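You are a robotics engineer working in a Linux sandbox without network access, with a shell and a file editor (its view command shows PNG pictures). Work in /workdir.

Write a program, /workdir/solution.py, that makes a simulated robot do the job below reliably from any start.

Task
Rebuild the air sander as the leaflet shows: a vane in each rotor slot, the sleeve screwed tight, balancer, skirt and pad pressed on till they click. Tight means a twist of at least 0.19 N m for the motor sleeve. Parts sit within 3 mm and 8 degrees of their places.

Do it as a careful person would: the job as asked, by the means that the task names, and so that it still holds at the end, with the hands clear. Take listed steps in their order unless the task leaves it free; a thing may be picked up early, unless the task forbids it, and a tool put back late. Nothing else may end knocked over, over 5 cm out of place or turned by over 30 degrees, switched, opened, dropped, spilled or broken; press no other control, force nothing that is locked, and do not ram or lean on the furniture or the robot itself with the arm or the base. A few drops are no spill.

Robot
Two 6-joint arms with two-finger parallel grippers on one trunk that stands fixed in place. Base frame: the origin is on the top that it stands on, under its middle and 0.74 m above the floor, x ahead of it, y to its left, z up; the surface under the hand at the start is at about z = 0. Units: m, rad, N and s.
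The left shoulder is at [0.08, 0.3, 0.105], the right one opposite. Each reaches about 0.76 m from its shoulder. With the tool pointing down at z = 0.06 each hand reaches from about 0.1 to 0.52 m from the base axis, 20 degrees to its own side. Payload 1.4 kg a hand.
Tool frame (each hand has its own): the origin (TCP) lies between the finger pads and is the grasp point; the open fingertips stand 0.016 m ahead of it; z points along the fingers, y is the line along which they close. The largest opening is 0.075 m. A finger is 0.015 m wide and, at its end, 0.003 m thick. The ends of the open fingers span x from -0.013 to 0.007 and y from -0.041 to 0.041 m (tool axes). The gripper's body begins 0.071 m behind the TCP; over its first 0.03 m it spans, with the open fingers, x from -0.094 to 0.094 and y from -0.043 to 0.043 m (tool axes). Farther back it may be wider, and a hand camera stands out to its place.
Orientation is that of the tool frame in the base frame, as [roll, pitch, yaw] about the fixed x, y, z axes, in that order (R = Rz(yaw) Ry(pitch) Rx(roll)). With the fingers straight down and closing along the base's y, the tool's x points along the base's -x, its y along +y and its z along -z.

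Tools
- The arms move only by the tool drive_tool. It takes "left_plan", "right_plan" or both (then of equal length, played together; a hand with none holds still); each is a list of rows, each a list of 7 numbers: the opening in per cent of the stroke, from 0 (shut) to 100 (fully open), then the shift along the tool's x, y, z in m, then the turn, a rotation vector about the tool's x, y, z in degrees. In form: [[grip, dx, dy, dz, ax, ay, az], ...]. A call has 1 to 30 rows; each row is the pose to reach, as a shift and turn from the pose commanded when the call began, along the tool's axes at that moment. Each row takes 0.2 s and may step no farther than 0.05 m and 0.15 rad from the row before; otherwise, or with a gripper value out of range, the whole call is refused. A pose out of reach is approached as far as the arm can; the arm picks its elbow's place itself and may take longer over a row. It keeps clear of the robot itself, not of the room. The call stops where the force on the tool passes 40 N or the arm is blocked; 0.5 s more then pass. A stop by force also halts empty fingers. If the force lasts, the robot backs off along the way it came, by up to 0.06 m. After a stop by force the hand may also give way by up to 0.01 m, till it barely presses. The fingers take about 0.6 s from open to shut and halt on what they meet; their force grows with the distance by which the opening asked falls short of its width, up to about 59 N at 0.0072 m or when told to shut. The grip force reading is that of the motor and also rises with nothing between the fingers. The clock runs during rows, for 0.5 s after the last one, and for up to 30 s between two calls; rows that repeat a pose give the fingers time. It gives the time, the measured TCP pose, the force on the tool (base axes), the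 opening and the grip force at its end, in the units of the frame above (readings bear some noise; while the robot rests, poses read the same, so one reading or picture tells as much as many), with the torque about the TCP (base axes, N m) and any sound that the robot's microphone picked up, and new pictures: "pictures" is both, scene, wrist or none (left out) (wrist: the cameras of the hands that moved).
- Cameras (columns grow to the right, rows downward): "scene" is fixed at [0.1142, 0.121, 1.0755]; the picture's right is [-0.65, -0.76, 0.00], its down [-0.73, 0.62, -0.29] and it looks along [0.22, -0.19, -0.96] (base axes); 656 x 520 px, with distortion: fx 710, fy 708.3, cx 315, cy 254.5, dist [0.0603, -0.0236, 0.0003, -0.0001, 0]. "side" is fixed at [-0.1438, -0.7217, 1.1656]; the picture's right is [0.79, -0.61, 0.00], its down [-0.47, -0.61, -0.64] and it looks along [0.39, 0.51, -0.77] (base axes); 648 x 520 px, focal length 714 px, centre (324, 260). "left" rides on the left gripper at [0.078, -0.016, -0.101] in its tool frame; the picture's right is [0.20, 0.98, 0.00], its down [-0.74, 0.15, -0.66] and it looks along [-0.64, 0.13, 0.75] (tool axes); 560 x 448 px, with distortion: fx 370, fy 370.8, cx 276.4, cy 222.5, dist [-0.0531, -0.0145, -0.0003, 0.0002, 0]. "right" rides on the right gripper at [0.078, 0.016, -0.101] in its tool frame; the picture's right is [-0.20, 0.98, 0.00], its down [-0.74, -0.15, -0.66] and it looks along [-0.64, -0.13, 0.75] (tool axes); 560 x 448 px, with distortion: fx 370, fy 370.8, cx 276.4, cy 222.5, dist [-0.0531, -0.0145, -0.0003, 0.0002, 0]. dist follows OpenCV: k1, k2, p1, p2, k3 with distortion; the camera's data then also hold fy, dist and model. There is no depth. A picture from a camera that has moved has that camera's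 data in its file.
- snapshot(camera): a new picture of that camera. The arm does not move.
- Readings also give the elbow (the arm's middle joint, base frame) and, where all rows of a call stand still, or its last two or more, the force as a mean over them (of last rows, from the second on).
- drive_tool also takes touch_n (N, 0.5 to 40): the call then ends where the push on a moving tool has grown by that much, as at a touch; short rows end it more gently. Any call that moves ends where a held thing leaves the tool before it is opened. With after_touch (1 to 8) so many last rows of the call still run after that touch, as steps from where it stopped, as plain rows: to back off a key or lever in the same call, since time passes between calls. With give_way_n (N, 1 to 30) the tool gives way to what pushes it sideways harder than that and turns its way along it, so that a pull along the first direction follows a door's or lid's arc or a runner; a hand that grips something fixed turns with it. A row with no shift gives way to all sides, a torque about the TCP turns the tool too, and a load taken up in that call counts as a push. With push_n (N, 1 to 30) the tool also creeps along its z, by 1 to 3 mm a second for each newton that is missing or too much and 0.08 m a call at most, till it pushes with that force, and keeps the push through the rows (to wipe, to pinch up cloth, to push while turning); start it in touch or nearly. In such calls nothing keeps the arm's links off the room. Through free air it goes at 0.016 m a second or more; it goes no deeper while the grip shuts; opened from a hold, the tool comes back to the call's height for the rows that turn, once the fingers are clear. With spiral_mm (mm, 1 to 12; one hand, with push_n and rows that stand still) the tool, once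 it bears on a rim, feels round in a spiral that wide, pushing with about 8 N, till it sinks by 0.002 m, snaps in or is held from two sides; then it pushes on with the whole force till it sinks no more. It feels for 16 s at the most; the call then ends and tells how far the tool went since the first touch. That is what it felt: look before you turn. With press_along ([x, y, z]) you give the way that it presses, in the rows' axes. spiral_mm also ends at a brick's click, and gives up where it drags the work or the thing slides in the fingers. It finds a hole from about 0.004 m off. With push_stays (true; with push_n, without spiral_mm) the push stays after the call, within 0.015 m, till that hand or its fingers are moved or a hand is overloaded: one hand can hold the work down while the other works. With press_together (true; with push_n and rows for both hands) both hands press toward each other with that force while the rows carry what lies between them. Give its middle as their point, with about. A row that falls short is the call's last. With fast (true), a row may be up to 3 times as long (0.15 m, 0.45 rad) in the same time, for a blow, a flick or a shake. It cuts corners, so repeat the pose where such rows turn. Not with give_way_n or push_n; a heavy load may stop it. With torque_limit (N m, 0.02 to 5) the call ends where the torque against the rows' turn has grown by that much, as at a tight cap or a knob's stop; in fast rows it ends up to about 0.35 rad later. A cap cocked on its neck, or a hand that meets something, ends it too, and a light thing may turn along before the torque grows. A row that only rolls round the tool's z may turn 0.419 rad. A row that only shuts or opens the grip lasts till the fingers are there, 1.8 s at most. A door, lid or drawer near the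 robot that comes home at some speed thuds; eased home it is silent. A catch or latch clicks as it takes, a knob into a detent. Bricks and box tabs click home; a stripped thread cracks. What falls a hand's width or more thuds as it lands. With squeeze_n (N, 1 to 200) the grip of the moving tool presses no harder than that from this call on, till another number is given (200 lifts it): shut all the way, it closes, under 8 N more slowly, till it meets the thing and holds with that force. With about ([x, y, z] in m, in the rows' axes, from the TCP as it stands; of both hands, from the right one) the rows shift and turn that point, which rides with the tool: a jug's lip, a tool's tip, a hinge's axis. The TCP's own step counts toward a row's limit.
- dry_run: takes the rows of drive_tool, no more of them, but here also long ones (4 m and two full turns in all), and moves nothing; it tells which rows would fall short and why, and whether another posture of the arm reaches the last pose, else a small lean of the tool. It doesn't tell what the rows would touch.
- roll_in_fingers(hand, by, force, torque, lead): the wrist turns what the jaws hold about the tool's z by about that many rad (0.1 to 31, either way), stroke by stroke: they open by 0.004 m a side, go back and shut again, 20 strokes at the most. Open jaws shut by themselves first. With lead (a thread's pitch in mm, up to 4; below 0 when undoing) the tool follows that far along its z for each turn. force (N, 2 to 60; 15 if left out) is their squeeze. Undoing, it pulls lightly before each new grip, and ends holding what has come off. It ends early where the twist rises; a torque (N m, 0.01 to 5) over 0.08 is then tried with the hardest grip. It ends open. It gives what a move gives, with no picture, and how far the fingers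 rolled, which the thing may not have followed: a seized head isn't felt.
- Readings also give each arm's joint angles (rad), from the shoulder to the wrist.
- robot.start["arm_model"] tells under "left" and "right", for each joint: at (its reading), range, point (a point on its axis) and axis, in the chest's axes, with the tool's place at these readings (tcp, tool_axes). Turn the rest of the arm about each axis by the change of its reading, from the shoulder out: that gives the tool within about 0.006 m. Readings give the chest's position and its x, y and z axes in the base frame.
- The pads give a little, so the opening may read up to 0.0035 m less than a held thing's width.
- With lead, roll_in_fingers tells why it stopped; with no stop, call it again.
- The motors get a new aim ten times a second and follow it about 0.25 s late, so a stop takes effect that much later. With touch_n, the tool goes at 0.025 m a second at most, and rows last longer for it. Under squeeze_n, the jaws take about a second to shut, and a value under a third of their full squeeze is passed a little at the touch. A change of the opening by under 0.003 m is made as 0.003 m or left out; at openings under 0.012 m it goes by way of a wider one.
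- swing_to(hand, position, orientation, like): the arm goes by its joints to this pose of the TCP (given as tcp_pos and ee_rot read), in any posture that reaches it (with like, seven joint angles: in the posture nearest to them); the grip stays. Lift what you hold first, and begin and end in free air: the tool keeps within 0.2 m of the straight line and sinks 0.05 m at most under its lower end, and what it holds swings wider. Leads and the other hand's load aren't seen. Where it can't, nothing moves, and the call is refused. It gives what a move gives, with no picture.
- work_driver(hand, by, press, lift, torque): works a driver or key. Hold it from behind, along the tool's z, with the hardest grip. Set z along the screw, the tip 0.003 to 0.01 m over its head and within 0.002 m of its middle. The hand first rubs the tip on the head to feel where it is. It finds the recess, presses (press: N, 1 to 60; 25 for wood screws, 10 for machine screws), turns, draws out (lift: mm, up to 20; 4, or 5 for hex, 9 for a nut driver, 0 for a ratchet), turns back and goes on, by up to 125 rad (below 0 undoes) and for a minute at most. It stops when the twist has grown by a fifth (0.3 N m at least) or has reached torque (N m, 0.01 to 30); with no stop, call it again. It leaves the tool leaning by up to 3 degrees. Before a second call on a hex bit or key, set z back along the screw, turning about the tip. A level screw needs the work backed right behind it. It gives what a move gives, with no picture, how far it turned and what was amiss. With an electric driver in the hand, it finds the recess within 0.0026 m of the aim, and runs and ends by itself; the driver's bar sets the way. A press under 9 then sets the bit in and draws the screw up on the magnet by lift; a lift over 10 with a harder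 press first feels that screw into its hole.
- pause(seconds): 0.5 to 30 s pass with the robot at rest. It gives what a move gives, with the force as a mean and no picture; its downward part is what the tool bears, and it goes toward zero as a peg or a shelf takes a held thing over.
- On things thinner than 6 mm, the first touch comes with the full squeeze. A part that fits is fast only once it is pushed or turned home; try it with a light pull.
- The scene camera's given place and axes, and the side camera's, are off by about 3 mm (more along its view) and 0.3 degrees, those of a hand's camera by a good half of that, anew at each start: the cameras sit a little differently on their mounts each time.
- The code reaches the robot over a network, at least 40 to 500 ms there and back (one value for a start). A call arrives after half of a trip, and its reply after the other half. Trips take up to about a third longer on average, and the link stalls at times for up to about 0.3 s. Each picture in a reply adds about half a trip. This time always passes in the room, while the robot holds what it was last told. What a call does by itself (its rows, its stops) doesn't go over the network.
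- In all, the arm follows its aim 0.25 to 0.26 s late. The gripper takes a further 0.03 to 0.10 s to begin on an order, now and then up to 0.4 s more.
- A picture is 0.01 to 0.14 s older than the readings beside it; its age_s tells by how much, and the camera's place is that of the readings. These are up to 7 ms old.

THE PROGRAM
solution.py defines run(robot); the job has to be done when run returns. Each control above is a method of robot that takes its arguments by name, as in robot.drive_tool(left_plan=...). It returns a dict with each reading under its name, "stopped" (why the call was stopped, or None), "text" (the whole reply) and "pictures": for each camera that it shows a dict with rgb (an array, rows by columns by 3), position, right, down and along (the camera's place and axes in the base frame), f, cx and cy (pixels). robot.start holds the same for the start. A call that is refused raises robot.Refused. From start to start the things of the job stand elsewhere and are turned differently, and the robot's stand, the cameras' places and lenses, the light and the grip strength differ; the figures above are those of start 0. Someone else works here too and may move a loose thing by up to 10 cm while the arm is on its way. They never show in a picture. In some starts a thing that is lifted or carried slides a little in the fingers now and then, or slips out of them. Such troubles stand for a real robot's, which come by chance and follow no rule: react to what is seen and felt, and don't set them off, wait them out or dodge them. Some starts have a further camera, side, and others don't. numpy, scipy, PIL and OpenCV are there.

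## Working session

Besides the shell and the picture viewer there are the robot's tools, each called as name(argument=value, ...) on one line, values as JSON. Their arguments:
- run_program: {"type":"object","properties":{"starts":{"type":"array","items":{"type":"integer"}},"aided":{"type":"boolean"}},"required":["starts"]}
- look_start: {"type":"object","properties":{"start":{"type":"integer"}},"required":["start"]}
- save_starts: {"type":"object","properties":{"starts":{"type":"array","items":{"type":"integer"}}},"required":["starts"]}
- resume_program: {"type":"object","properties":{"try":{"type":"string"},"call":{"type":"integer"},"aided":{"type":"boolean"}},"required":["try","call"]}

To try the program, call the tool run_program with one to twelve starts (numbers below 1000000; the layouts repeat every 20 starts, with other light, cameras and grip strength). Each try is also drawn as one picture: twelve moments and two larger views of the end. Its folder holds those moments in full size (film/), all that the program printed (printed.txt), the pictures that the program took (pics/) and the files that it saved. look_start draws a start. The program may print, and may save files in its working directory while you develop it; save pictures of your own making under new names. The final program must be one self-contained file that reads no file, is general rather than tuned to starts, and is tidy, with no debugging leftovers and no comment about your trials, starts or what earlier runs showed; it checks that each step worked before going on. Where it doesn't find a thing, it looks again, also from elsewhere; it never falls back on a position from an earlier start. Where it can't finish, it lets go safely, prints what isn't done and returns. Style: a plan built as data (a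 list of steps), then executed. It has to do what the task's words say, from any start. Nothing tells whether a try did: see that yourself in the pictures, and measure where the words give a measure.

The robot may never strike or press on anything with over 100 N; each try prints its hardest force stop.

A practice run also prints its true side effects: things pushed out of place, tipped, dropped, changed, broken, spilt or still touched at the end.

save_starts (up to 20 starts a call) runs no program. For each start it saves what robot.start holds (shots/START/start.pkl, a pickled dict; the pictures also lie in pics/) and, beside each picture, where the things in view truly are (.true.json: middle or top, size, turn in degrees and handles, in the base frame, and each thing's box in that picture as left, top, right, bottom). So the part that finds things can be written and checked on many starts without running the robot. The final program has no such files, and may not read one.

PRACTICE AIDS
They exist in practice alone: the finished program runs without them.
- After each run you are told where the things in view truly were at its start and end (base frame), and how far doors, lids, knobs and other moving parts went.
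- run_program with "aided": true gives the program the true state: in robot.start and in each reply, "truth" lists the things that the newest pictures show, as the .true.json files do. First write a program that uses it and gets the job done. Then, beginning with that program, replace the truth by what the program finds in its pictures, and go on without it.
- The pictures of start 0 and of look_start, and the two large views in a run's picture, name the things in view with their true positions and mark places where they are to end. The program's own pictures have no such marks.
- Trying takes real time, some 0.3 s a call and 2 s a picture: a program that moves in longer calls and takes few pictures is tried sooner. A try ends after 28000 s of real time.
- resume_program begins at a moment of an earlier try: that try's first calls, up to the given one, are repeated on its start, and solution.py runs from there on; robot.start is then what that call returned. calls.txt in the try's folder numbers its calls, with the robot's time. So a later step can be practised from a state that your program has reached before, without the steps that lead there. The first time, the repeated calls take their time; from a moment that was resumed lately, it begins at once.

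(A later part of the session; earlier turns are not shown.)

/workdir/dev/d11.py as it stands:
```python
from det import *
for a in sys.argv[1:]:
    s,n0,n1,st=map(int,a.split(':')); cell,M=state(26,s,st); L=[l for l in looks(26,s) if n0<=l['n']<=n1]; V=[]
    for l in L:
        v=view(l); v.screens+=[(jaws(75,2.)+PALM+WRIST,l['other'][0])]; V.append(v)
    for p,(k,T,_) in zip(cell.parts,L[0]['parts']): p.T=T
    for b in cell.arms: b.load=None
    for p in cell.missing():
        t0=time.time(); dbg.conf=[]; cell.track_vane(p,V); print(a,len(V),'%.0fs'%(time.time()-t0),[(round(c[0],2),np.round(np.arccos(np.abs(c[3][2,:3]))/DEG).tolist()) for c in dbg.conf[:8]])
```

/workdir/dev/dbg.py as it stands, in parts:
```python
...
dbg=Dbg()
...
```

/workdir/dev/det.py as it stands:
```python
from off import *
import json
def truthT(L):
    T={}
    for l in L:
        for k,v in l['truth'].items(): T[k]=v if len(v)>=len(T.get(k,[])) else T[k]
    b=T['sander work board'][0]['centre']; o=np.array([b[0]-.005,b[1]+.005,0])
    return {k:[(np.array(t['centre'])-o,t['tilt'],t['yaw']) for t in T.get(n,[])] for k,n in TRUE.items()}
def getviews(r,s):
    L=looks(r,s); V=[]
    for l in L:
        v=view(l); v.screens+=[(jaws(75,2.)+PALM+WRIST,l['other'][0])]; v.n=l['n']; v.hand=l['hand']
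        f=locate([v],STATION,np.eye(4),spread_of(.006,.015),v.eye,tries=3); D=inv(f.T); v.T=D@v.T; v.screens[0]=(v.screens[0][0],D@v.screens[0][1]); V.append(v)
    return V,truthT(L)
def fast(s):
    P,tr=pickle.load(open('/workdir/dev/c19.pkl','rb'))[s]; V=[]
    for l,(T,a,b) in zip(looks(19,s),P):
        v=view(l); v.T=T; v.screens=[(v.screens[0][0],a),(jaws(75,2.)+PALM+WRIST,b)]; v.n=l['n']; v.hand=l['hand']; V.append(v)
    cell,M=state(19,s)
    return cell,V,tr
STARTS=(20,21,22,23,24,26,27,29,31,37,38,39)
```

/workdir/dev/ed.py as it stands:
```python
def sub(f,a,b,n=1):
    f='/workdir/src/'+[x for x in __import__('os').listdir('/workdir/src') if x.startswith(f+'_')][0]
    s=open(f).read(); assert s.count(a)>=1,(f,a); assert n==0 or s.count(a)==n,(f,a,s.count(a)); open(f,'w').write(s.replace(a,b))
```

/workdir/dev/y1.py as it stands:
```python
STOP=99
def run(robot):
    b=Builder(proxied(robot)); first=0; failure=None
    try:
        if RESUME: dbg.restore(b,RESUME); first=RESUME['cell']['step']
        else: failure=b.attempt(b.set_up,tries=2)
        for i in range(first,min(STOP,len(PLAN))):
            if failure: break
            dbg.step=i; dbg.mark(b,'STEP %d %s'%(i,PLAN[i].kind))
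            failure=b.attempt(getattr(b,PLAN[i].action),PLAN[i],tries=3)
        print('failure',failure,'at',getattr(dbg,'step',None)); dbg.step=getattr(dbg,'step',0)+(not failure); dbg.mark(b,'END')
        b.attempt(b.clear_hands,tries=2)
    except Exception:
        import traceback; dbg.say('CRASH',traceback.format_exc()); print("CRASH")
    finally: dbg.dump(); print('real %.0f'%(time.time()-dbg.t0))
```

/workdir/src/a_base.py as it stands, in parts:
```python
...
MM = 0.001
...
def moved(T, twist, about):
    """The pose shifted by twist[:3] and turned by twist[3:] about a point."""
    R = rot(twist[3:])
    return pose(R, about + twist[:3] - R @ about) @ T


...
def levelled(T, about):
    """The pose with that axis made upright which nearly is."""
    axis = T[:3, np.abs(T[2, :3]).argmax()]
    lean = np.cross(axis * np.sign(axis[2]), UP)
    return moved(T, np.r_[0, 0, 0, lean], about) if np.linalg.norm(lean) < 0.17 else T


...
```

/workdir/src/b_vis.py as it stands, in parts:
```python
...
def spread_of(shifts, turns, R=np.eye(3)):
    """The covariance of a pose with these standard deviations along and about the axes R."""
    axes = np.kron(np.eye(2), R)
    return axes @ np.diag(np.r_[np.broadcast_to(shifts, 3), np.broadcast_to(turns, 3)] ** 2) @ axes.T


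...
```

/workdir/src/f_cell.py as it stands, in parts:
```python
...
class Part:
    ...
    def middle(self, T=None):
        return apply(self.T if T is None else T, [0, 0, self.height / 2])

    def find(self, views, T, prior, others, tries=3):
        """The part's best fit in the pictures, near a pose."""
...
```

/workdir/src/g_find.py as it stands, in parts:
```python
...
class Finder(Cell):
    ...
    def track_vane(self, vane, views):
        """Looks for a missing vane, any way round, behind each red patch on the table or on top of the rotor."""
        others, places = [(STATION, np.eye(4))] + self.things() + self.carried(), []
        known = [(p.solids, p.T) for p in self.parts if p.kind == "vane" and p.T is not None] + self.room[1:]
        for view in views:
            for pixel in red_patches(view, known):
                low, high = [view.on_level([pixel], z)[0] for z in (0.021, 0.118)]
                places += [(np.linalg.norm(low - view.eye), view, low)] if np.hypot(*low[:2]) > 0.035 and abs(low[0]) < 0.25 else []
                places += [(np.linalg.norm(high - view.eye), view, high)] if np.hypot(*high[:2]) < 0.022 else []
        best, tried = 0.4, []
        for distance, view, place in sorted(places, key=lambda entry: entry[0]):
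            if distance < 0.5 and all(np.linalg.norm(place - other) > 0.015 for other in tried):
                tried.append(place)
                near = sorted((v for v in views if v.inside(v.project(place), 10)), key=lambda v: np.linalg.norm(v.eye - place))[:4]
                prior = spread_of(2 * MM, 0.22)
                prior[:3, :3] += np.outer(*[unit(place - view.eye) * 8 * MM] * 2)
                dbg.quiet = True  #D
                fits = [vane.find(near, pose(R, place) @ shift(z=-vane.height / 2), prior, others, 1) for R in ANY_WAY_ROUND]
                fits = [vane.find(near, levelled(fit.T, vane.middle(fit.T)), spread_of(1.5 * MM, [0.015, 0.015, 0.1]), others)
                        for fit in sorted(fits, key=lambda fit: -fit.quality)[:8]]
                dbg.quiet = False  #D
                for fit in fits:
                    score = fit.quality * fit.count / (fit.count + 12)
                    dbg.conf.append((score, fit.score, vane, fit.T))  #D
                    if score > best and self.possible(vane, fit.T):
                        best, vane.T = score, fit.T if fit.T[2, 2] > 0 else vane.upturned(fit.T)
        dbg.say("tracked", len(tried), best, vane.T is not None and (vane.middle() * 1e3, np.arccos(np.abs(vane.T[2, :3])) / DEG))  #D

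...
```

```bash
cd /workdir/dev; cat dbg.py; cat an.py; cat lg
```

```text
import pickle, time, os, base64
STD=('head pan','time','stops so far','left_tcp','left_ee','left_ft','left_torque','left_finger','left_grip','left_joint','left_elbow','right_tcp','right_ee','right_ft','right_torque','right_finger','right_grip','right_joint','right_elbow','chest','left_mean','right_mean','left joints allow','right joints allow')
ARMKEYS='aim lag slack base tip local mount offset play cov opening hold weight grip'.split()
class Dbg:
    def __init__(s): s.quiet=False; s.n=0; s.truth={}; s.t0=time.time(); s.log=[]; s.fits=[]; s.pic=0; s.sim=0; s.last=None; s.f=None; s.states={}; s.calls=[]; s.cands=[]; s.conf=[]
    def say(s,*a):
        if s.f is None: s.f=open('log.txt','w')
        print(f'[{s.n} {s.sim:.0f}s]',*[np.round(x,2) if isinstance(x,(np.ndarray,float)) else x for x in a],file=s.f,flush=True)
    def called(s,cell,name,k,r):
        s.n+=1; s.sim=r.get('time',s.sim)
        if 'time' in r: s.last=r; s.calls.append((s.n,name,k,{a:b for a,b in r.items() if a not in('pictures','truth')}))
        if 'truth' in r and name=='snapshot':
            s.truth={}
            for t in r['truth']: s.truth.setdefault(t['name'],[]).append(t)
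        extra=[l for l in r['text'].split('\n') if not l.startswith(STD)] if name!='snapshot' else []
        if extra or r.get('stopped'): s.say('  !',name,r.get('stopped'),extra)
    def looked(s,cell,a,view,fit,prior):
        view.n=s.n; view.hand=a.hand
        s.say(f'  look {a.hand} q={fit.quality:.2f} n={fit.count} d=',twist_to(fit.T,np.eye(4),np.zeros(3)+[0,0,.08])*1e3)
        s.log.append(dict(n=s.n,hand=a.hand,T=view.T,tool=a.pose(),gap=a.gap,q=a.q,quality=fit.quality,truth=s.truth,other=(cell.other(a).pose(),cell.other(a).gap),
            parts=[(p.kind,p.T,p.seated) for p in cell.parts],load=[(b.load.kind,b.pose()@b.hold) for b in cell.arms if b.load]))
    def moved(s,arm,wanted,went,free):
        if np.abs(wanted).max()<.08: s.say('      step',arm.hand[0],np.round(wanted*1e3).astype(int),np.round(went*1e3).astype(int))
    def fitted(s,part,views,fit,T,others):
        s.say(f'    fit {part.kind} q={fit.quality:.2f} n={fit.count} at',fit.T[:3,3]*1e3,'up',fit.T[:2,2]/DEG,'yaw %.1f'%(yaw(fit.T)/DEG),'d',twist_to(fit.T,T,part.middle(T))*1e3)
        s.fits.append(dict(n=s.n,kind=part.kind,views=[getattr(v,'n',0) for v in views],T=fit.T,T0=T,quality=fit.quality))
        for v in views: s.show(v,[(part.solids,fit.T)]+list(others),f'{part.kind} {fit.quality:.2f}',part.middle(fit.T),{'vane':.025,'sleeve':.055}.get(part.kind,.042))
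    def show(s,view,things,tag,centre=None,half=.045,size=340):
        centre=things[0][1][:3,3] if centre is None else centre
        u=view.project(centre); r=int(np.clip(half*view.f[0]/np.linalg.norm(centre-view.eye),20,220)); h,w=view.rgb.shape[:2]
        x0=int(np.clip(u[0]-r,0,w-2*r)); y0=int(np.clip(u[1]-r,0,h-2*r)); f=size/(2*r)
        im=cv2.resize(view.rgb[y0:y0+2*r,x0:x0+2*r],(size,size),interpolation=cv2.INTER_CUBIC)
        for i,(so,T) in enumerate(things):
            if i and np.linalg.norm(T[:2,3]-centre[:2])>.06: continue
            p,uv,n=view.outline(so,T,[t for j,t in enumerate(things) if j!=i])
            for u in uv:
                c=((u-[x0,y0]+.5)*f-.5)*16
                cv2.circle(im,(int(c[0]),int(c[1])),12 if i==0 else 9,[(0,255,0),(255,0,255),(0,255,255)][min(i,2)],-1,cv2.LINE_AA,4)
        im=im[::-1,::-1,::-1].copy(); cv2.putText(im,f'{getattr(view,"n",0)} {getattr(view,"hand","s")[0]} {tag}',(3,14),0,.5,(255,255,255),1,cv2.LINE_AA)
        s.pic+=1; cv2.imwrite(f'o_{s.n:04d}_{s.pic:04d}.jpg',im,[1,90])
    def mark(s,cell,tag):
        s.states[s.n]=dict(tag=tag,n=s.n,arms=[dict({k:(tuple(a.grip) if k=='grip' and a.grip else copy.deepcopy(getattr(a,k))) for k in ARMKEYS},load=cell.parts.index(a.load) if a.load else None) for a in cell.arms],
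            parts=[{k:copy.deepcopy(v) for k,v in vars(p).items() if k not in('solids','height','cloud','radius','period')} for p in cell.parts],S=getattr(s,'S',None),cell=dict(room=[T for _,T in cell.room[1:]],slots={k:cell.parts.index(v) for k,v in getattr(cell,'slots',{}).items()},step=getattr(s,'step',0)),start={k:v for k,v in {**cell.robot.start,**(s.last or {})}.items() if k not in('pictures','truth')})
        s.say('=== mark',s.n,tag,'real %.0f'%(time.time()-s.t0)); s.dump()
    def restore(s,cell,st):
        s.n=st['n']; s.S=st['S']; s.last=cell.robot.start
        for a,d in zip(cell.arms,st['arms']):
            for k,v in d.items(): setattr(a,k,v)
            a.grip=Grip(*d['grip']) if d.get('grip') else None
            a.load=None if d['load'] is None else cell.parts[d['load']]
        for p,d in zip(cell.parts,st['parts']): vars(p).update(d)
        if 'cell' in st:
            cell.room[1:]=[(LEAFLET,T) for T in st['cell']['room']]; cell.slots={k:cell.parts[v] for k,v in st['cell']['slots'].items()}
    def dump(s):
        pickle.dump(s.log,open('log.pkl','wb')); pickle.dump(dict(states=s.states,fits=s.fits,calls=s.calls),open('more.pkl','wb'))
dbg=Dbg()
np.set_printoptions(precision=2,suppress=True,linewidth=200)
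TRUE={'rear plate':'rear end plate','rotor':'rotor','cylinder':'motor cylinder','vane':'vane','front plate':'front end plate','sleeve':'motor sleeve','balancer':'balancer','skirt':'dust skirt','pad':'sanding pad'}
class Proxy:
    def __init__(s,robot,start): s._r=robot; s.start=start
    def __getattr__(s,k): return getattr(s._r,k)
def proxied(robot): return Proxy(robot,RESUME['start']) if RESUME else robot
"""an.py run: summary of each start of a run"""
import sys,glob,re,pickle,numpy as np
r=int(sys.argv[1])
for d in sorted(glob.glob(f'/workdir/runs/{r:03d}_start*'),key=lambda d:int(d.split('start')[1])):
    try: L=open(d+'/log.txt',errors='ignore').read().split('\n')
    except OSError: continue
    out=[]; held=None; prev=''; nb={}
    for l in L:
        m=re.match(r'\[(\d+) (\d+)s\]\s+(.*)',l)
        if not m: continue
        n,t,x=m.groups()
        if x.startswith('shut'): held=re.match(r'shut (.*?) [\d.]+ ',x).group(1)
        if x.startswith(('plan','=== mark')) and ('STEP' in x or x.startswith('plan')): held=None
        if x.startswith('sunk'): held=None
        if x.startswith('fit'):
            kind=re.match(r'fit (.*?) q=',x).group(1); D=np.array(x.split(' d [')[1].strip(']').split(),float)
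            if kind==held and (np.linalg.norm(D[:3])>2.5 or np.linalg.norm(D[3:])>70): out.append(f'{n}:slide {kind} {np.linalg.norm(D[:3]):.1f}mm {np.linalg.norm(D[3:]):.0f}mr')
        if x.startswith('sight') and np.linalg.norm(D[:3])>12: out.append(f'{n}:moved {kind} {np.linalg.norm(D[:3]):.0f}')
        if x.startswith('BLOCKED'): nb[x[8:]]=nb.get(x[8:],0)+1
        if x.startswith(('FAILED','CRASH')): out.append(f'{n}:{x[:70]}')
        if x.startswith('!') and 'heard: snap' not in x and not x.endswith("]']") : out.append(f'{n}:{x[2:90]}')
        if 'stopover' in x: out.append(f'{n}:stopover {x.split()[1]}')
    print(d.split('start')[1],f'[{n} calls {t}s]','; '.join(out),nb or '')
#!/bin/bash
# lg run start first last [pattern to drop]
d=$(ls -d /workdir/runs/$(printf %03d $1)_start$2 /workdir/runs/$(printf %03d $1)_start$2_* 2>/dev/null | head -1)
awk -F'[][ ]' -v a=${3:-0} -v b=${4:-99999} '$2>=a && $2<=b' $d/log.txt | grep -v "None \['stops so far\|${5-look \|step \|fit }" | sed 's/  */ /g' | cut -c1-170
```

```bash
cd /workdir/dev; export OMP_NUM_THREADS=1 OPENBLAS_NUM_THREADS=1; time python3 d11.py 50:55:89:35 50:438:472:423 45:111:145:81 2>&1 | tail -30; ./mk y2.py
```

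```text
tracked 1 0.7 (array([ 99.28, 257.1 ,  26.28]), array([89.86, 50.07, 39.93]))
50:55:89:35 17 3s [(np.float64(0.68), [89.0, 51.0, 39.0]), (np.float64(0.67), [90.0, 51.0, 39.0]), (np.float64(0.68), [85.0, 52.0, 39.0]), (np.float64(0.67), [90.0, 51.0, 39.0]), (np.float64(0.68), [89.0, 51.0, 39.0]), (np.float64(0.7), [90.0, 50.0, 40.0]), (np.float64(0.67), [88.0, 48.0, 42.0]), (np.float64(0.69), [88.0, 51.0, 39.0])]
tracked 2 0.7 (array([ 27.73, 216.17,  21.63]), array([89.95, 89.99,  0.05]))
50:438:472:423 17 6s [(np.float64(0.69), [90.0, 90.0, 0.0]), (np.float64(0.7), [90.0, 90.0, 0.0]), (np.float64(0.68), [90.0, 89.0, 1.0]), (np.float64(0.63), [90.0, 89.0, 1.0]), (np.float64(0.46), [80.0, 58.0, 34.0]), (np.float64(0.45), [80.0, 58.0, 34.0]), (np.float64(0.47), [83.0, 72.0, 20.0]), (np.float64(0.43), [48.0, 69.0, 50.0])]
tracked 1 0.66 (array([ 97.37, 257.4 ,  21.06]), array([80.71, 10.32, 85.55]))
50:438:472:423 17 3s [(np.float64(0.65), [90.0, 1.0, 89.0]), (np.float64(0.65), [90.0, 1.0, 89.0]), (np.float64(0.65), [90.0, 1.0, 89.0]), (np.float64(0.64), [90.0, 1.0, 89.0]), (np.float64(0.65), [90.0, 1.0, 89.0]), (np.float64(0.65), [90.0, 1.0, 89.0]), (np.float64(0.65), [90.0, 1.0, 89.0]), (np.float64(0.66), [81.0, 10.0, 86.0])]
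tracked 2 0.68 (array([-16.44, 291.14,  12.72]), array([80.35, 12.88, 81.55]))
45:111:145:81 17 7s [(np.float64(0.65), [35.0, 80.0, 57.0]), (np.float64(0.68), [80.0, 13.0, 82.0]), (np.float64(0.65), [43.0, 75.0, 50.0]), (np.float64(0.68), [84.0, 11.0, 81.0]), (np.float64(0.67), [75.0, 17.0, 81.0]), (np.float64(0.65), [44.0, 68.0, 55.0]), (np.float64(0.65), [38.0, 78.0, 54.0]), (np.float64(0.68), [82.0, 11.0, 82.0])]
real	0m20.205s
user	0m20.076s
sys	0m0.158s
```

```bash
cd /workdir/dev; cat ed.py; python3 - <<'E'
from ed import *
sub('a','''    return moved(T, np.r_[0, 0, 0, lean], about) if np.linalg.norm(lean) < 0.17 else T''','''    return moved(T, np.r_[0, 0, 0, lean], about) if np.linalg.norm(lean) < 0.3 else T''')
sub('g','''                fits = [vane.find(near, levelled(fit.T, vane.middle(fit.T)), spread_of(1.5 * MM, [0.015, 0.015, 0.1]), others)
                        for fit in sorted(fits, key=lambda fit: -fit.quality)[:8]]
                dbg.quiet = False  #D
                for fit in fits:
                    score = fit.quality * fit.count / (fit.count + 12)
''','''                fits = [vane.find(near, T, spread_of(1.5 * MM, [0.015, 0.015, 0.1]), others)
                        for fit in sorted(fits, key=lambda fit: -fit.quality)[:8] for T in (fit.T, levelled(fit.T, vane.middle(fit.T)))]
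                dbg.quiet = False  #D
                for fit in fits:
                    score = fit.quality * fit.count / (fit.count + 12) + 0.04 * (np.abs(fit.T[2, :3]).max() > 0.998)
''')
E
export OMP_NUM_THREADS=1 OPENBLAS_NUM_THREADS=1; python3 d11.py 50:55:89:35 50:438:472:423 45:111:145:81 2>&1 | grep tracked; ./mk y2.py
```

```text
def sub(f,a,b,n=1):
    f='/workdir/src/'+[x for x in __import__('os').listdir('/workdir/src') if x.startswith(f+'_')][0]
    s=open(f).read(); assert s.count(a)>=1,(f,a); assert n==0 or s.count(a)==n,(f,a,s.count(a)); open(f,'w').write(s.replace(a,b))
tracked 1 0.7 (array([ 99.28, 257.1 ,  26.28]), array([89.86, 50.07, 39.93]))
tracked 2 0.74 (array([ 27.73, 216.17,  21.63]), array([89.95, 89.99,  0.05]))
tracked 1 0.69 (array([ 97.45, 257.43,  20.99]), array([89.95,  1.23, 88.77]))
tracked 2 0.71 (array([ 64.36, 190.18,  21.71]), array([89.32, 87.62,  2.48]))
```

run_program(starts=[47,59,50], aided=true)

```text
start 47: the program ran to its end; ended at 359 s after 196 calls; force stops 0; side effects: none; picture: runs/027_start47/film.png
truly, at the start (base frame, m): rear end plate middle [0.217, 0.181, 0.021], turned 147.0 degrees; rotor middle [0.478, 0.184, 0.04], turned 116.0 degrees; motor cylinder middle [0.387, 0.415, 0.023], turned -81.0 degrees; vane middle [0.465, 0.342, 0.022], turned -90.0 degrees; vane middle [0.465, 0.304, 0.022], turned -90.0 degrees; vane middle [0.465, 0.266, 0.022], turned -90.0 degrees; vane middle [0.465, 0.228, 0.022], turned -90.0 degrees; front end plate middle [0.306, -0.251, 0.018], turned -127.0 degrees; motor sleeve middle [0.453, -0.079, 0.039], turned -26.0 degrees; balancer middle [0.384, -0.211, 0.022], turned 144.0 degrees; dust skirt middle [0.523, -0.21, 0.021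], turned 18.0 degrees; sanding pad middle [0.351, -0.328, 0.011], turned -5.0 degrees; clamped sander body middle [0.36, 0.073, 0.046], turned -90.0 degrees; sander work board middle [0.365, 0.08, 0.012], turned -90.0 degrees; leaflet middle [0.643, 0.083, 0.133], turned -89.0 degrees
truly, at the end (base frame, m): rear end plate middle [0.217, 0.181, 0.021], turned 147.0 degrees; rotor middle [0.478, 0.184, 0.04], turned 116.0 degrees; motor cylinder middle [0.387, 0.415, 0.023], turned -81.0 degrees; vane middle [0.292, 0.395, 0.022], turned -86.0 degrees; vane middle [0.312, 0.401, 0.022], turned 169.0 degrees; vane middle [0.465, 0.228, 0.022], turned -90.0 degrees; front end plate middle [0.306, -0.251, 0.018], turned -127.0 degrees; motor sleeve middle [0.453, -0.079, 0.039], turned -26.0 degrees; balancer middle [0.385, -0.211, 0.022], turned 144.0 degrees; dust skirt middle [0.523, -0.21, 0.021], turned 18.0 degrees; sanding pad middle [0.351, -0.328, 0.011], turned -5.0 degrees; sander work board middle [0.365, 0.08, 0.012], turned -90.0 degrees; clamped sander body middle [0.36, 0.073, 0.046], turned -90.0 degrees; leaflet middle [0.643, 0.083, 0.133], turned -89.0 degrees
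1 None
2 None
real 677

start 59: the program ran to its end; ended at 251 s after 146 calls; force stops 0; side effects: none; picture: runs/027_start59/film.png
truly, at the start (base frame, m): rear end plate middle [0.176, -0.075, 0.021], turned 157.0 degrees; rotor middle [0.378, 0.078, 0.026], turned 48.0 degrees; motor cylinder middle [0.318, 0.251, 0.023], turned -104.0 degrees; vane middle [0.415, 0.28, 0.022], turned -90.0 degrees; vane middle [0.415, 0.242, 0.022], turned -90.0 degrees; vane middle [0.415, 0.204, 0.022], turned -90.0 degrees; vane middle [0.415, 0.166, 0.022], turned -90.0 degrees; vane middle [0.415, 0.128, 0.022], turned -90.0 degrees; front end plate middle [0.204, -0.3, 0.018], turned -116.0 degrees; motor sleeve middle [0.415, -0.163, 0.039], turned -52.0 degrees; balancer middle [0.279, -0.309, 0.022], turned 2.0 degrees; dust skirt middle [0.317, -0.402, 0.016], turned 132.0 degrees; sanding pad middle [0.474, -0.282, 0.023], turned 29.0 degrees; clamped sander body middle [0.31, -0.027, 0.046], turned -90.0 degrees; sander work board middle [0.315, -0.02, 0.012], turned -90.0 degrees; leaflet middle [0.595, -0.016, 0.133], turned -89.0 degrees
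truly, at the end (base frame, m): rear end plate middle [0.176, -0.075, 0.021], turned 157.0 degrees; rotor middle [0.378, 0.078, 0.026], turned 49.0 degrees; motor cylinder middle [0.318, 0.251, 0.023], turned -104.0 degrees; vane middle [0.415, 0.28, 0.022], turned -90.0 degrees; vane middle [0.28, 0.295, 0.022], turned -29.0 degrees; vane middle [0.34, 0.138, 0.026], turned -95.0 degrees; vane middle [0.259, 0.295, 0.022], turned -88.0 degrees; vane middle [0.415, 0.128, 0.022], turned -90.0 degrees; front end plate middle [0.204, -0.3, 0.018], turned -116.0 degrees; motor sleeve middle [0.415, -0.163, 0.039], turned -52.0 degrees; balancer middle [0.279, -0.309, 0.022], turned 2.0 degrees; dust skirt middle [0.317, -0.402, 0.016], turned 132.0 degrees; sanding pad middle [0.474, -0.282, 0.023], turned 29.0 degrees; sander work board middle [0.315, -0.02, 0.012], turned -90.0 degrees; clamped sander body middle [0.31, -0.027, 0.046], turned -90.0 degrees; leaflet middle [0.595, -0.016, 0.133], turned -89.0 degrees
0 None
1 None
real 498

start 50: the program ran to its end; ended at 497 s after 227 calls; force stops 0; side effects: none; picture: runs/027_start50/film.png
truly, at the start (base frame, m): rear end plate middle [0.22, 0.145, 0.021], turned -95.0 degrees; rotor middle [0.339, 0.135, 0.04], turned 81.0 degrees; motor cylinder middle [0.333, 0.306, 0.023], turned -54.0 degrees; vane middle [0.465, 0.33, 0.022], turned -90.0 degrees; vane middle [0.465, 0.292, 0.022], turned -90.0 degrees; vane middle [0.465, 0.254, 0.022], turned -90.0 degrees; vane middle [0.465, 0.216, 0.022], turned -90.0 degrees; vane middle [0.465, 0.178, 0.022], turned -90.0 degrees; front end plate middle [0.239, -0.025, 0.018], turned 13.0 degrees; motor sleeve middle [0.494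, -0.076, 0.039], turned 104.0 degrees; balancer middle [0.318, -0.344, 0.01], turned 132.0 degrees; dust skirt middle [0.401, -0.249, 0.021], turned -57.0 degrees; sanding pad middle [0.492, -0.294, 0.023], turned 25.0 degrees; sander work board middle [0.365, 0.03, 0.012], turned -90.0 degrees; clamped sander body middle [0.36, 0.023, 0.046], turned -90.0 degrees; leaflet middle [0.643, 0.039, 0.133], turned -91.0 degrees
truly, at the end (base frame, m): rear end plate middle [0.22, 0.145, 0.021], turned -95.0 degrees; rotor middle [0.339, 0.135, 0.04], turned 81.0 degrees; motor cylinder middle [0.333, 0.306, 0.023], turned -54.0 degrees; vane middle [0.465, 0.33, 0.022], turned -90.0 degrees; vane middle [0.485, 0.303, 0.014], turned 0.0 degrees; vane middle [0.288, 0.346, 0.022], turned -89.0 degrees; vane middle [0.311, 0.342, 0.022], turned -15.0 degrees; vane middle [0.465, 0.178, 0.022], turned -90.0 degrees; front end plate middle [0.239, -0.025, 0.018], turned 13.0 degrees; motor sleeve middle [0.494, -0.076, 0.039], turned 104.0 degrees; balancer middle [0.318, -0.344, 0.01], turned 132.0 degrees; dust skirt middle [0.401, -0.249, 0.021], turned -57.0 degrees; sanding pad middle [0.492, -0.294, 0.023], turned 25.0 degrees; sander work board middle [0.365, 0.03, 0.012], turned -90.0 degrees; clamped sander body middle [0.36, 0.023, 0.046], turned -90.0 degrees
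0 the vane cannot be reached
1 None
2 None
real 973
```

```bash
cd /workdir/dev; for s in 47 59 50; do echo "=== $s"; ./lg 27 $s 30 999 | grep -v "shut\|hold\|sight\|found" | head -50; done
```

```text
=== 47
[35 61s] leaflet 0.91 [185.39 -4.08 1.68]
[35 61s] === mark 35 DROP 0 real 165
[35 61s] FAILED the vane cannot be reached
[35 61s] === mark 35 failed real 175
[37 93s] FAILED the vane cannot be reached
[37 93s] === mark 37 failed real 206
[37 93s] === mark 37 DROP 1 real 206
[37 93s] plan vane left direct lean 33 7.65 0.02 [-0.06 0.58 1.44 1.17 1. -1.74] [-0.06 0.58 1.44 1.17 1. -1.74]
[57 128s] TRUTH [([105.0, 219.0, 22.0], 0, -90.0), ([56.0, 194.0, 17.0], 90, -87.0), ([105.0, 143.0, 22.0], 0, -90.0)]
[63 140s] tracked 1 0.63 (array([ 56.22, 194.28, 16.9 ]), array([ 2.97, 88.5 , 87.44]))
[63 140s] TRUTH [([105.0, 295.0, 22.0], 0, -90.0), ([105.0, 257.0, 22.0], 0, -90.0), ([105.0, 219.0, 22.0], 0, -90.0), ([56.0, 194.0, 17.0], 90, -87.0), ([105.0, 143.0, 2
[63 140s] VANE [ 56.22 194.28 16.9 ] 87.44
[63 140s] plan vane left stopover lean 90 11.63 0.02 [-0.08 0.36 1.8 0.97 1.52 1.42] [-0.25 0.22 1.97 0.93 1.56 1.26]
[84 180s] plan vane left direct lean 54 3.58 0.02 [ 0.36 0.46 1.89 1.04 2.14 -1.2 ] [ 0.22 -0.35 2.68 -0.13 1.53 -0.12]
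[125 247s] TRUTH [([105.0, 295.0, 22.0], 0, -90.0), ([105.0, 257.0, 22.0], 0, -90.0), ([105.0, 219.0, 22.0], 0, -90.0), ([32.0, 139.0, 34.0], 180, 165.0), ([105.0, 143.0,
[125 247s] plan vane left direct lean 33 3.02 0.02 [ 0.22 -0.07 2.26 0.35 1.54 -0.12] [ 0.22 -0.07 2.26 0.35 1.54 -0.12]
[143 270s] TRUTH [([105.0, 295.0, 22.0], 0, -90.0), ([105.0, 257.0, 22.0], 0, -90.0), ([105.0, 219.0, 22.0], 0, -90.0), ([32.0, 145.0, 55.0], 172, 168.0), ([105.0, 143.0,
[149 282s] === mark 149 DROP 2 real 571
[149 282s] plan vane left direct lean 33 8.91 0.02 [-0.16 0.61 1.39 1.25 1. -1.86] [-0.16 0.61 1.39 1.25 1. -1.86]
[171 314s] TRUTH [([105.0, 257.0, 22.0], 0, -90.0), ([34.0, 242.0, 22.0], 0, -89.0), ([-57.0, 314.0, 22.0], 180, 168.0), ([105.0, 143.0, 22.0], 0, -90.0)]
[177 325s] tracked 1 0.71 (array([ 35.03, 241.7 , 21.16]), array([89.47, 86.87, 3.17]))
[177 325s] TRUTH [([105.0, 295.0, 22.0], 0, -90.0), ([105.0, 257.0, 22.0], 0, -90.0), ([34.0, 242.0, 22.0], 0, -89.0), ([-57.0, 314.0, 22.0], 180, 168.0), ([105.0, 143.0,
[177 325s] VANE [ 35.03 241.7 21.16] 3.17
[177 325s] plan vane left direct lean 33 6.45 0.02 [0.12 0.28 1.87 1.03 2.15 1.63] [0.12 0.28 1.87 1.03 2.15 1.63]
[190 347s] TRUTH [([105.0, 295.0, 22.0], 0, -90.0), ([105.0, 257.0, 22.0], 0, -90.0), ([37.0, 241.0, 43.0], 1, -87.0), ([-57.0, 314.0, 22.0], 180, 168.0)]
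=== 59
[35 51s] leaflet 0.88 [186.85 -2.27 1.84]
[35 51s] === mark 35 DROP 0 real 181
[35 51s] plan vane left direct lean 33 6.63 0.02 [-0.03 0.35 1.77 1.01 0.96 -1.6 ] [-0.03 0.35 1.77 1.01 0.96 -1.6 ]
[53 102s] TRUTH [([105.0, 295.0, 22.0], 0, -90.0), ([103.0, 245.0, 24.0], 90, 6.0), ([105.0, 219.0, 22.0], 0, -90.0), ([105.0, 181.0, 22.0], 0, -90.0), ([105.0, 143.0, 22
[59 112s] tracked 1 0.64 (array([103.27, 245.23, 24.01]), array([ 1.91, 89.1 , 88.32]))
[59 112s] TRUTH [([105.0, 295.0, 22.0], 0, -90.0), ([103.0, 245.0, 24.0], 90, 6.0), ([105.0, 219.0, 22.0], 0, -90.0), ([105.0, 181.0, 22.0], 0, -90.0), ([105.0, 143.0, 22
[59 112s] VANE [103.27 245.23 24.01] 88.32
[59 112s] plan vane left direct lean 54 4.09 0.02 [ 0.54 0.69 1.47 1.28 2.04 -0.97] [ 0.48 -0.5 2.75 -0.07 1.5 -0.03]
[83 157s] TRUTH [([105.0, 295.0, 22.0], 0, -90.0), ([28.0, 163.0, 34.0], 0, -30.0), ([30.0, 153.0, 26.0], 90, -95.0), ([105.0, 181.0, 22.0], 0, -90.0), ([105.0, 143.0, 22
[83 157s] plan vane left direct lean 33 2.73 0.02 [ 0.48 -0.2 2.36 0.37 1.51 -0.04] [ 0.48 -0.2 2.36 0.37 1.51 -0.04]
[96 171s] TRUTH [([105.0, 295.0, 22.0], 0, -90.0), ([28.0, 163.0, 55.0], 0, -29.0), ([30.0, 153.0, 26.0], 90, -95.0), ([105.0, 181.0, 22.0], 0, -90.0), ([105.0, 143.0, 22
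[102 181s] === mark 102 DROP 1 real 383
[102 181s] plan vane left direct lean 33 6.12 0.02 [ 0.18 0.33 1.79 0.86 0.97 -1.35] [ 0.18 0.33 1.79 0.86 0.97 -1.35]
[117 199s] TRUTH [([105.0, 295.0, 22.0], 0, -90.0), ([-30.0, 310.0, 22.0], 0, -29.0), ([30.0, 153.0, 26.0], 90, -95.0), ([63.0, 189.0, 22.0], 0, -89.0), ([105.0, 143.0, 2
[123 208s] tracked 2 0.65 (array([ 63.62, 189.08, 21.59]), array([89.51, 88.28, 1.79]))
[123 208s] TRUTH [([105.0, 295.0, 22.0], 0, -90.0), ([-30.0, 310.0, 22.0], 0, -29.0), ([30.0, 153.0, 26.0], 90, -95.0), ([63.0, 189.0, 22.0], 0, -89.0), ([105.0, 143.0, 2
[123 208s] VANE [ 63.62 189.08 21.59] 1.79
[123 208s] plan vane left direct lean 33 5.61 0.02 [ 0.19 0.14 2.04 0.75 0.97 -1.31] [ 0.19 0.14 2.04 0.75 0.97 -1.31]
[135 233s] TRUTH [([105.0, 295.0, 22.0], 0, -90.0), ([-30.0, 310.0, 22.0], 0, -29.0), ([30.0, 153.0, 26.0], 90, -95.0), ([62.0, 189.0, 44.0], 1, -88.0), ([105.0, 143.0, 2
[141 244s] === mark 141 DROP 2 real 490
[141 244s] plan vane left direct lean 33 6.39 0.02 [ 0.07 0.33 1.79 0.93 0.95 -1.48] [ 0.07 0.33 1.79 0.93 0.95 -1.48]
[144 248s] FAILED the vane is not where it was
[144 248s] === mark 144 failed real 496
[146 251s] CRASH Traceback (most recent call last):
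[146 251s] === mark 146 failed real 498
=== 50
[35 58s] leaflet 0.87 [184.86 5.63 2.21]
[35 58s] === mark 35 DROP 0 real 216
[35 58s] plan vane left direct lean 33 7.41 0.02 [-0.14 0.58 1.43 1.2 1.01 -1.65] [-0.14 0.58 1.43 1.2 1.01 -1.65]
[62 123s] TRUTH [([105.0, 295.0, 22.0], 0, -90.0), ([125.0, 268.0, 14.0], 90, 0.0), ([105.0, 219.0, 22.0], 0, -90.0), ([105.0, 181.0, 22.0], 0, -90.0), ([105.0, 143.0, 22
[68 134s] tracked 1 0.67 (array([125.39, 268.49, 13.26]), array([89.84, 0.26, 89.8 ]))
[68 134s] TRUTH [([105.0, 295.0, 22.0], 0, -90.0), ([125.0, 268.0, 14.0], 90, 0.0), ([105.0, 219.0, 22.0], 0, -90.0), ([105.0, 181.0, 22.0], 0, -90.0), ([105.0, 143.0, 22
[68 134s] VANE [125.39 268.49 13.26] 89.8
[68 134s] FAILED the vane cannot be reached
[68 134s] === mark 68 failed real 385
[70 167s] TRUTH [([105.0, 295.0, 22.0], 0, -90.0), ([125.0, 268.0, 14.0], 90, 0.0), ([105.0, 219.0, 22.0], 0, -90.0), ([105.0, 181.0, 22.0], 0, -90.0), ([105.0, 143.0, 22
[70 167s] VANE [125.39 268.49 13.26] 89.8
[70 167s] FAILED the vane cannot be reached
[70 167s] === mark 70 failed real 481
[72 199s] TRUTH [([105.0, 295.0, 22.0], 0, -90.0), ([125.0, 268.0, 14.0], 90, 0.0), ([105.0, 219.0, 22.0], 0, -90.0), ([105.0, 181.0, 22.0], 0, -90.0), ([105.0, 143.0, 22
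[72 199s] VANE [125.39 268.49 13.26] 89.8
[72 199s] FAILED the vane cannot be reached
[72 199s] === mark 72 failed real 566
[72 199s] === mark 72 DROP 1 real 566
[72 199s] plan vane left direct lean 33 6.48 0.02 [ 0.05 0.52 1.52 1.05 1. -1.43] [ 0.05 0.52 1.52 1.05 1. -1.43]
[91 254s] TRUTH [([105.0, 295.0, 22.0], 0, -90.0), ([125.0, 268.0, 14.0], 90, 0.0), ([105.0, 219.0, 22.0], 0, -90.0), ([80.0, 184.0, 14.0], 90, 120.0), ([105.0, 143.0, 22
[97 264s] tracked 1 0.66 (array([ 80.3 , 183.8 , 12.88]), array([89.72, 0.36, 89.77]))
[97 264s] TRUTH [([105.0, 295.0, 22.0], 0, -90.0), ([125.0, 268.0, 14.0], 90, 0.0), ([105.0, 219.0, 22.0], 0, -90.0), ([80.0, 184.0, 14.0], 90, 120.0), ([105.0, 143.0, 22
[97 264s] VANE [ 80.3 183.8 12.88] 89.77
[97 264s] plan vane left stopover lean 70 13.33 0.01 [0.23 0.35 1.77 0.73 1.8 0.81] [ 0.07 0.29 1.84 0.96 1.23 -1.42]
[119 312s] plan vane left direct lean 51 3.74 0.02 [-0.31 0.54 1.8 1.03 0.95 1.26] [ 0.31 -0.34 2.65 -0.09 1.62 0.12]
[137 348s] TRUTH [([105.0, 295.0, 22.0], 0, -90.0), ([125.0, 268.0, 14.0], 90, 0.0), ([105.0, 219.0, 22.0], 0, -90.0), ([23.0, 166.0, 34.0], 180, -105.0), ([105.0, 143.0,
[137 348s] plan vane left direct lean 33 6.63 0.02 [ 0.11 0.31 1.77 1.13 1. -1.67] [ 0.11 0.31 1.77 1.13 1. -1.67]
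[149 365s] TRUTH [([105.0, 295.0, 22.0], 0, -90.0), ([125.0, 268.0, 14.0], 90, 0.0), ([105.0, 219.0, 22.0], 0, -90.0), ([23.0, 166.0, 55.0], 180, -104.0), ([105.0, 143.0,
[151 369s] FAILED the left arm cannot reach there
[151 369s] === mark 151 failed real 783
[154 373s] TRUTH [([105.0, 295.0, 22.0], 0, -90.0), ([125.0, 268.0, 14.0], 90, 0.0), ([105.0, 219.0, 22.0], 0, -90.0), ([-58.0, 313.0, 36.0], 173, -95.0), ([105.0, 143.0,
[154 373s] VANE [ 23.09 165.82 33.38] 0.49
[161 388s] TRUTH [([105.0, 295.0, 22.0], 0, -90.0), ([125.0, 268.0, 14.0], 90, 0.0), ([105.0, 219.0, 22.0], 0, -90.0), ([21.0, 168.0, 34.0], 180, -15.0), ([105.0, 143.0, 
[161 388s] plan vane left direct lean 33 2.88 0.02 [ 0.3 -0.11 2.27 0.38 1.59 0.12] [ 0.3 -0.11 2.27 0.38 1.59 0.12]
[170 398s] TRUTH [([105.0, 295.0, 22.0], 0, -90.0), ([125.0, 268.0, 14.0], 90, 0.0), ([105.0, 219.0, 22.0], 0, -90.0), ([22.0, 168.0, 57.0], 180, -15.0), ([105.0, 143.0, 
[176 410s] === mark 176 DROP 2 real 838
[176 410s] plan vane left direct lean 33 6.76 0.02 [-0.05 0.54 1.49 1.12 1. -1.54] [-0.05 0.54 1.49 1.12 1. -1.54]
[197 438s] TRUTH [([105.0, 295.0, 22.0], 0, -90.0), ([125.0, 268.0, 14.0], 90, 0.0), ([32.0, 218.0, 22.0], 0, -90.0), ([-49.0, 307.0, 22.0], 180, -15.0), ([105.0, 143.0, 
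[203 449s] tracked 2 0.73 (array([ 31.54, 218.5 , 21.78]), array([89.91, 88.43, 1.58]))
[203 449s] TRUTH [([105.0, 295.0, 22.0], 0, -90.0), ([125.0, 268.0, 14.0], 90, 0.0), ([32.0, 218.0, 22.0], 0, -90.0), ([-49.0, 307.0, 22.0], 180, -15.0), ([105.0, 143.0, 
[203 449s] VANE [ 31.54 218.5 21.78] 1.58
[203 449s] plan vane left direct lean 33 5.99 0.02 [-0.05 0.23 1.93 0.94 1. -1.5 ] [-0.05 0.23 1.93 0.94 1. -1.5 ]
[221 484s] TRUTH [([105.0, 295.0, 22.0], 0, -90.0), ([125.0, 268.0, 14.0], 90, 0.0), ([32.0, 218.0, 42.0], 1, -89.0), ([-49.0, 307.0, 22.0], 180, -15.0), ([105.0, 143.0, 
```

```bash
cd /workdir/dev; ./mk y1.py
```

```text
(no output)
```

run_program(starts=[73,67], aided=true)

```text
start 73: the program ran to its end; ended at 1124 s after 861 calls; force stops 0; side effects: none; picture: runs/028_start73/film.png
truly, at the start (base frame, m): rear end plate middle [0.173, 0.083, 0.021], turned -117.0 degrees; rotor middle [0.392, 0.19, 0.04], turned -171.0 degrees; motor cylinder middle [0.314, 0.426, 0.023], turned 159.0 degrees; vane middle [0.415, 0.38, 0.022], turned -90.0 degrees; vane middle [0.415, 0.342, 0.022], turned -90.0 degrees; vane middle [0.415, 0.304, 0.022], turned -90.0 degrees; vane middle [0.415, 0.266, 0.022], turned -90.0 degrees; vane middle [0.415, 0.228, 0.022], turned -90.0 degrees; front end plate middle [0.201, -0.007, 0.018], turned -17.0 degrees; motor sleeve middle [0.36, -0.085, 0.039], turned -90.0 degrees; balancer middle [0.427, -0.227, 0.022], turned 102.0 degrees; dust skirt middle [0.329, -0.182, 0.021], turned -40.0 degrees; sanding pad middle [0.352, -0.306, 0.011], turned 74.0 degrees; sander work board middle [0.315, 0.08, 0.012], turned -90.0 degrees; clamped sander body middle [0.31, 0.073, 0.046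], turned -90.0 degrees; leaflet middle [0.591, 0.079, 0.133], turned -89.0 degrees
truly, at the end (base frame, m): rear end plate middle [0.31, 0.084, 0.083], turned -102.0 degrees; rotor middle [0.311, 0.084, 0.109], turned -69.0 degrees; motor cylinder middle [0.311, 0.084, 0.1], turned 82.0 degrees; front end plate middle [0.311, 0.084, 0.117], turned 0.0 degrees; motor sleeve middle [0.31, 0.084, 0.098], turned -89.0 degrees; balancer middle [0.311, 0.087, 0.137], turned -89.0 degrees; dust skirt middle [0.31, 0.084, 0.128], turned -10.0 degrees; sanding pad middle [0.311, 0.082, 0.15], turned -165.0 degrees; clamped sander body middle [0.31, 0.072, 0.046], turned -90.0 degrees; sander work board middle [0.315, 0.08, 0.012], turned -90.0 degrees; leaflet middle [0.591, 0.079, 0.133], turned -89.0 degrees
failure None at 13
real 2679

start 67: the program ran to its end; ended at 1028 s after 715 calls; force stops 0; side effects: none; picture: runs/028_start67/film.png
truly, at the start (base frame, m): rear end plate middle [0.217, 0.181, 0.021], turned 147.0 degrees; rotor middle [0.478, 0.184, 0.04], turned 116.0 degrees; motor cylinder middle [0.387, 0.415, 0.023], turned -81.0 degrees; vane middle [0.465, 0.342, 0.022], turned -90.0 degrees; vane middle [0.465, 0.304, 0.022], turned -90.0 degrees; vane middle [0.465, 0.266, 0.022], turned -90.0 degrees; vane middle [0.465, 0.228, 0.022], turned -90.0 degrees; front end plate middle [0.306, -0.251, 0.018], turned -127.0 degrees; motor sleeve middle [0.453, -0.079, 0.039], turned -26.0 degrees; balancer middle [0.384, -0.211, 0.022], turned 144.0 degrees; dust skirt middle [0.523, -0.21, 0.021], turned 18.0 degrees; sanding pad middle [0.351, -0.328, 0.011], turned -5.0 degrees; clamped sander body middle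 [0.36, 0.073, 0.046], turned -90.0 degrees; sander work board middle [0.365, 0.08, 0.012], turned -90.0 degrees; leaflet middle [0.643, 0.083, 0.133], turned -89.0 degrees
truly, at the end (base frame, m): rear end plate middle [0.36, 0.085, 0.083], turned 116.0 degrees; rotor middle [0.36, 0.085, 0.109], turned -127.0 degrees; motor cylinder middle [0.36, 0.085, 0.1], turned -142.0 degrees; front end plate middle [0.36, 0.086, 0.117], turned -65.0 degrees; motor sleeve middle [0.36, 0.085, 0.098], turned -9.0 degrees; balancer middle [0.36, 0.088, 0.137], turned -90.0 degrees; dust skirt middle [0.36, 0.085, 0.128], turned 51.0 degrees; sanding pad middle [0.36, 0.084, 0.15], turned 58.0 degrees; clamped sander body middle [0.36, 0.073, 0.046], turned -90.0 degrees; sander work board middle [0.365, 0.08, 0.012], turned -90.0 degrees; leaflet middle [0.643, 0.083, 0.133], turned -89.0 degrees
failure None at 13
real 2235
```

```bash
cd /workdir/dev; python3 an.py 28; uptime
```

```text
67 [715 calls 1028s] 47:slide rear plate 2.9mm 12mr; 582:drive_tool stopped in row 4 (right hand): the held thing left the tool; the commanded po; 583:FAILED the right arm was stopped: stopped in row 4 (right hand): the h; 588:slide balancer 28.0mm 218mr; 588:moved balancer 28 {'vane': 1}
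73 [861 calls 1124s] 102:FAILED the cylinder is not to be seen in the jaws; 283:FAILED the vane would not go in; 366:FAILED the vane would not go in {'vane': 14}
 20:41:28 up 10:48,  0 users,  load average: 0.06, 0.04, 0.10
```

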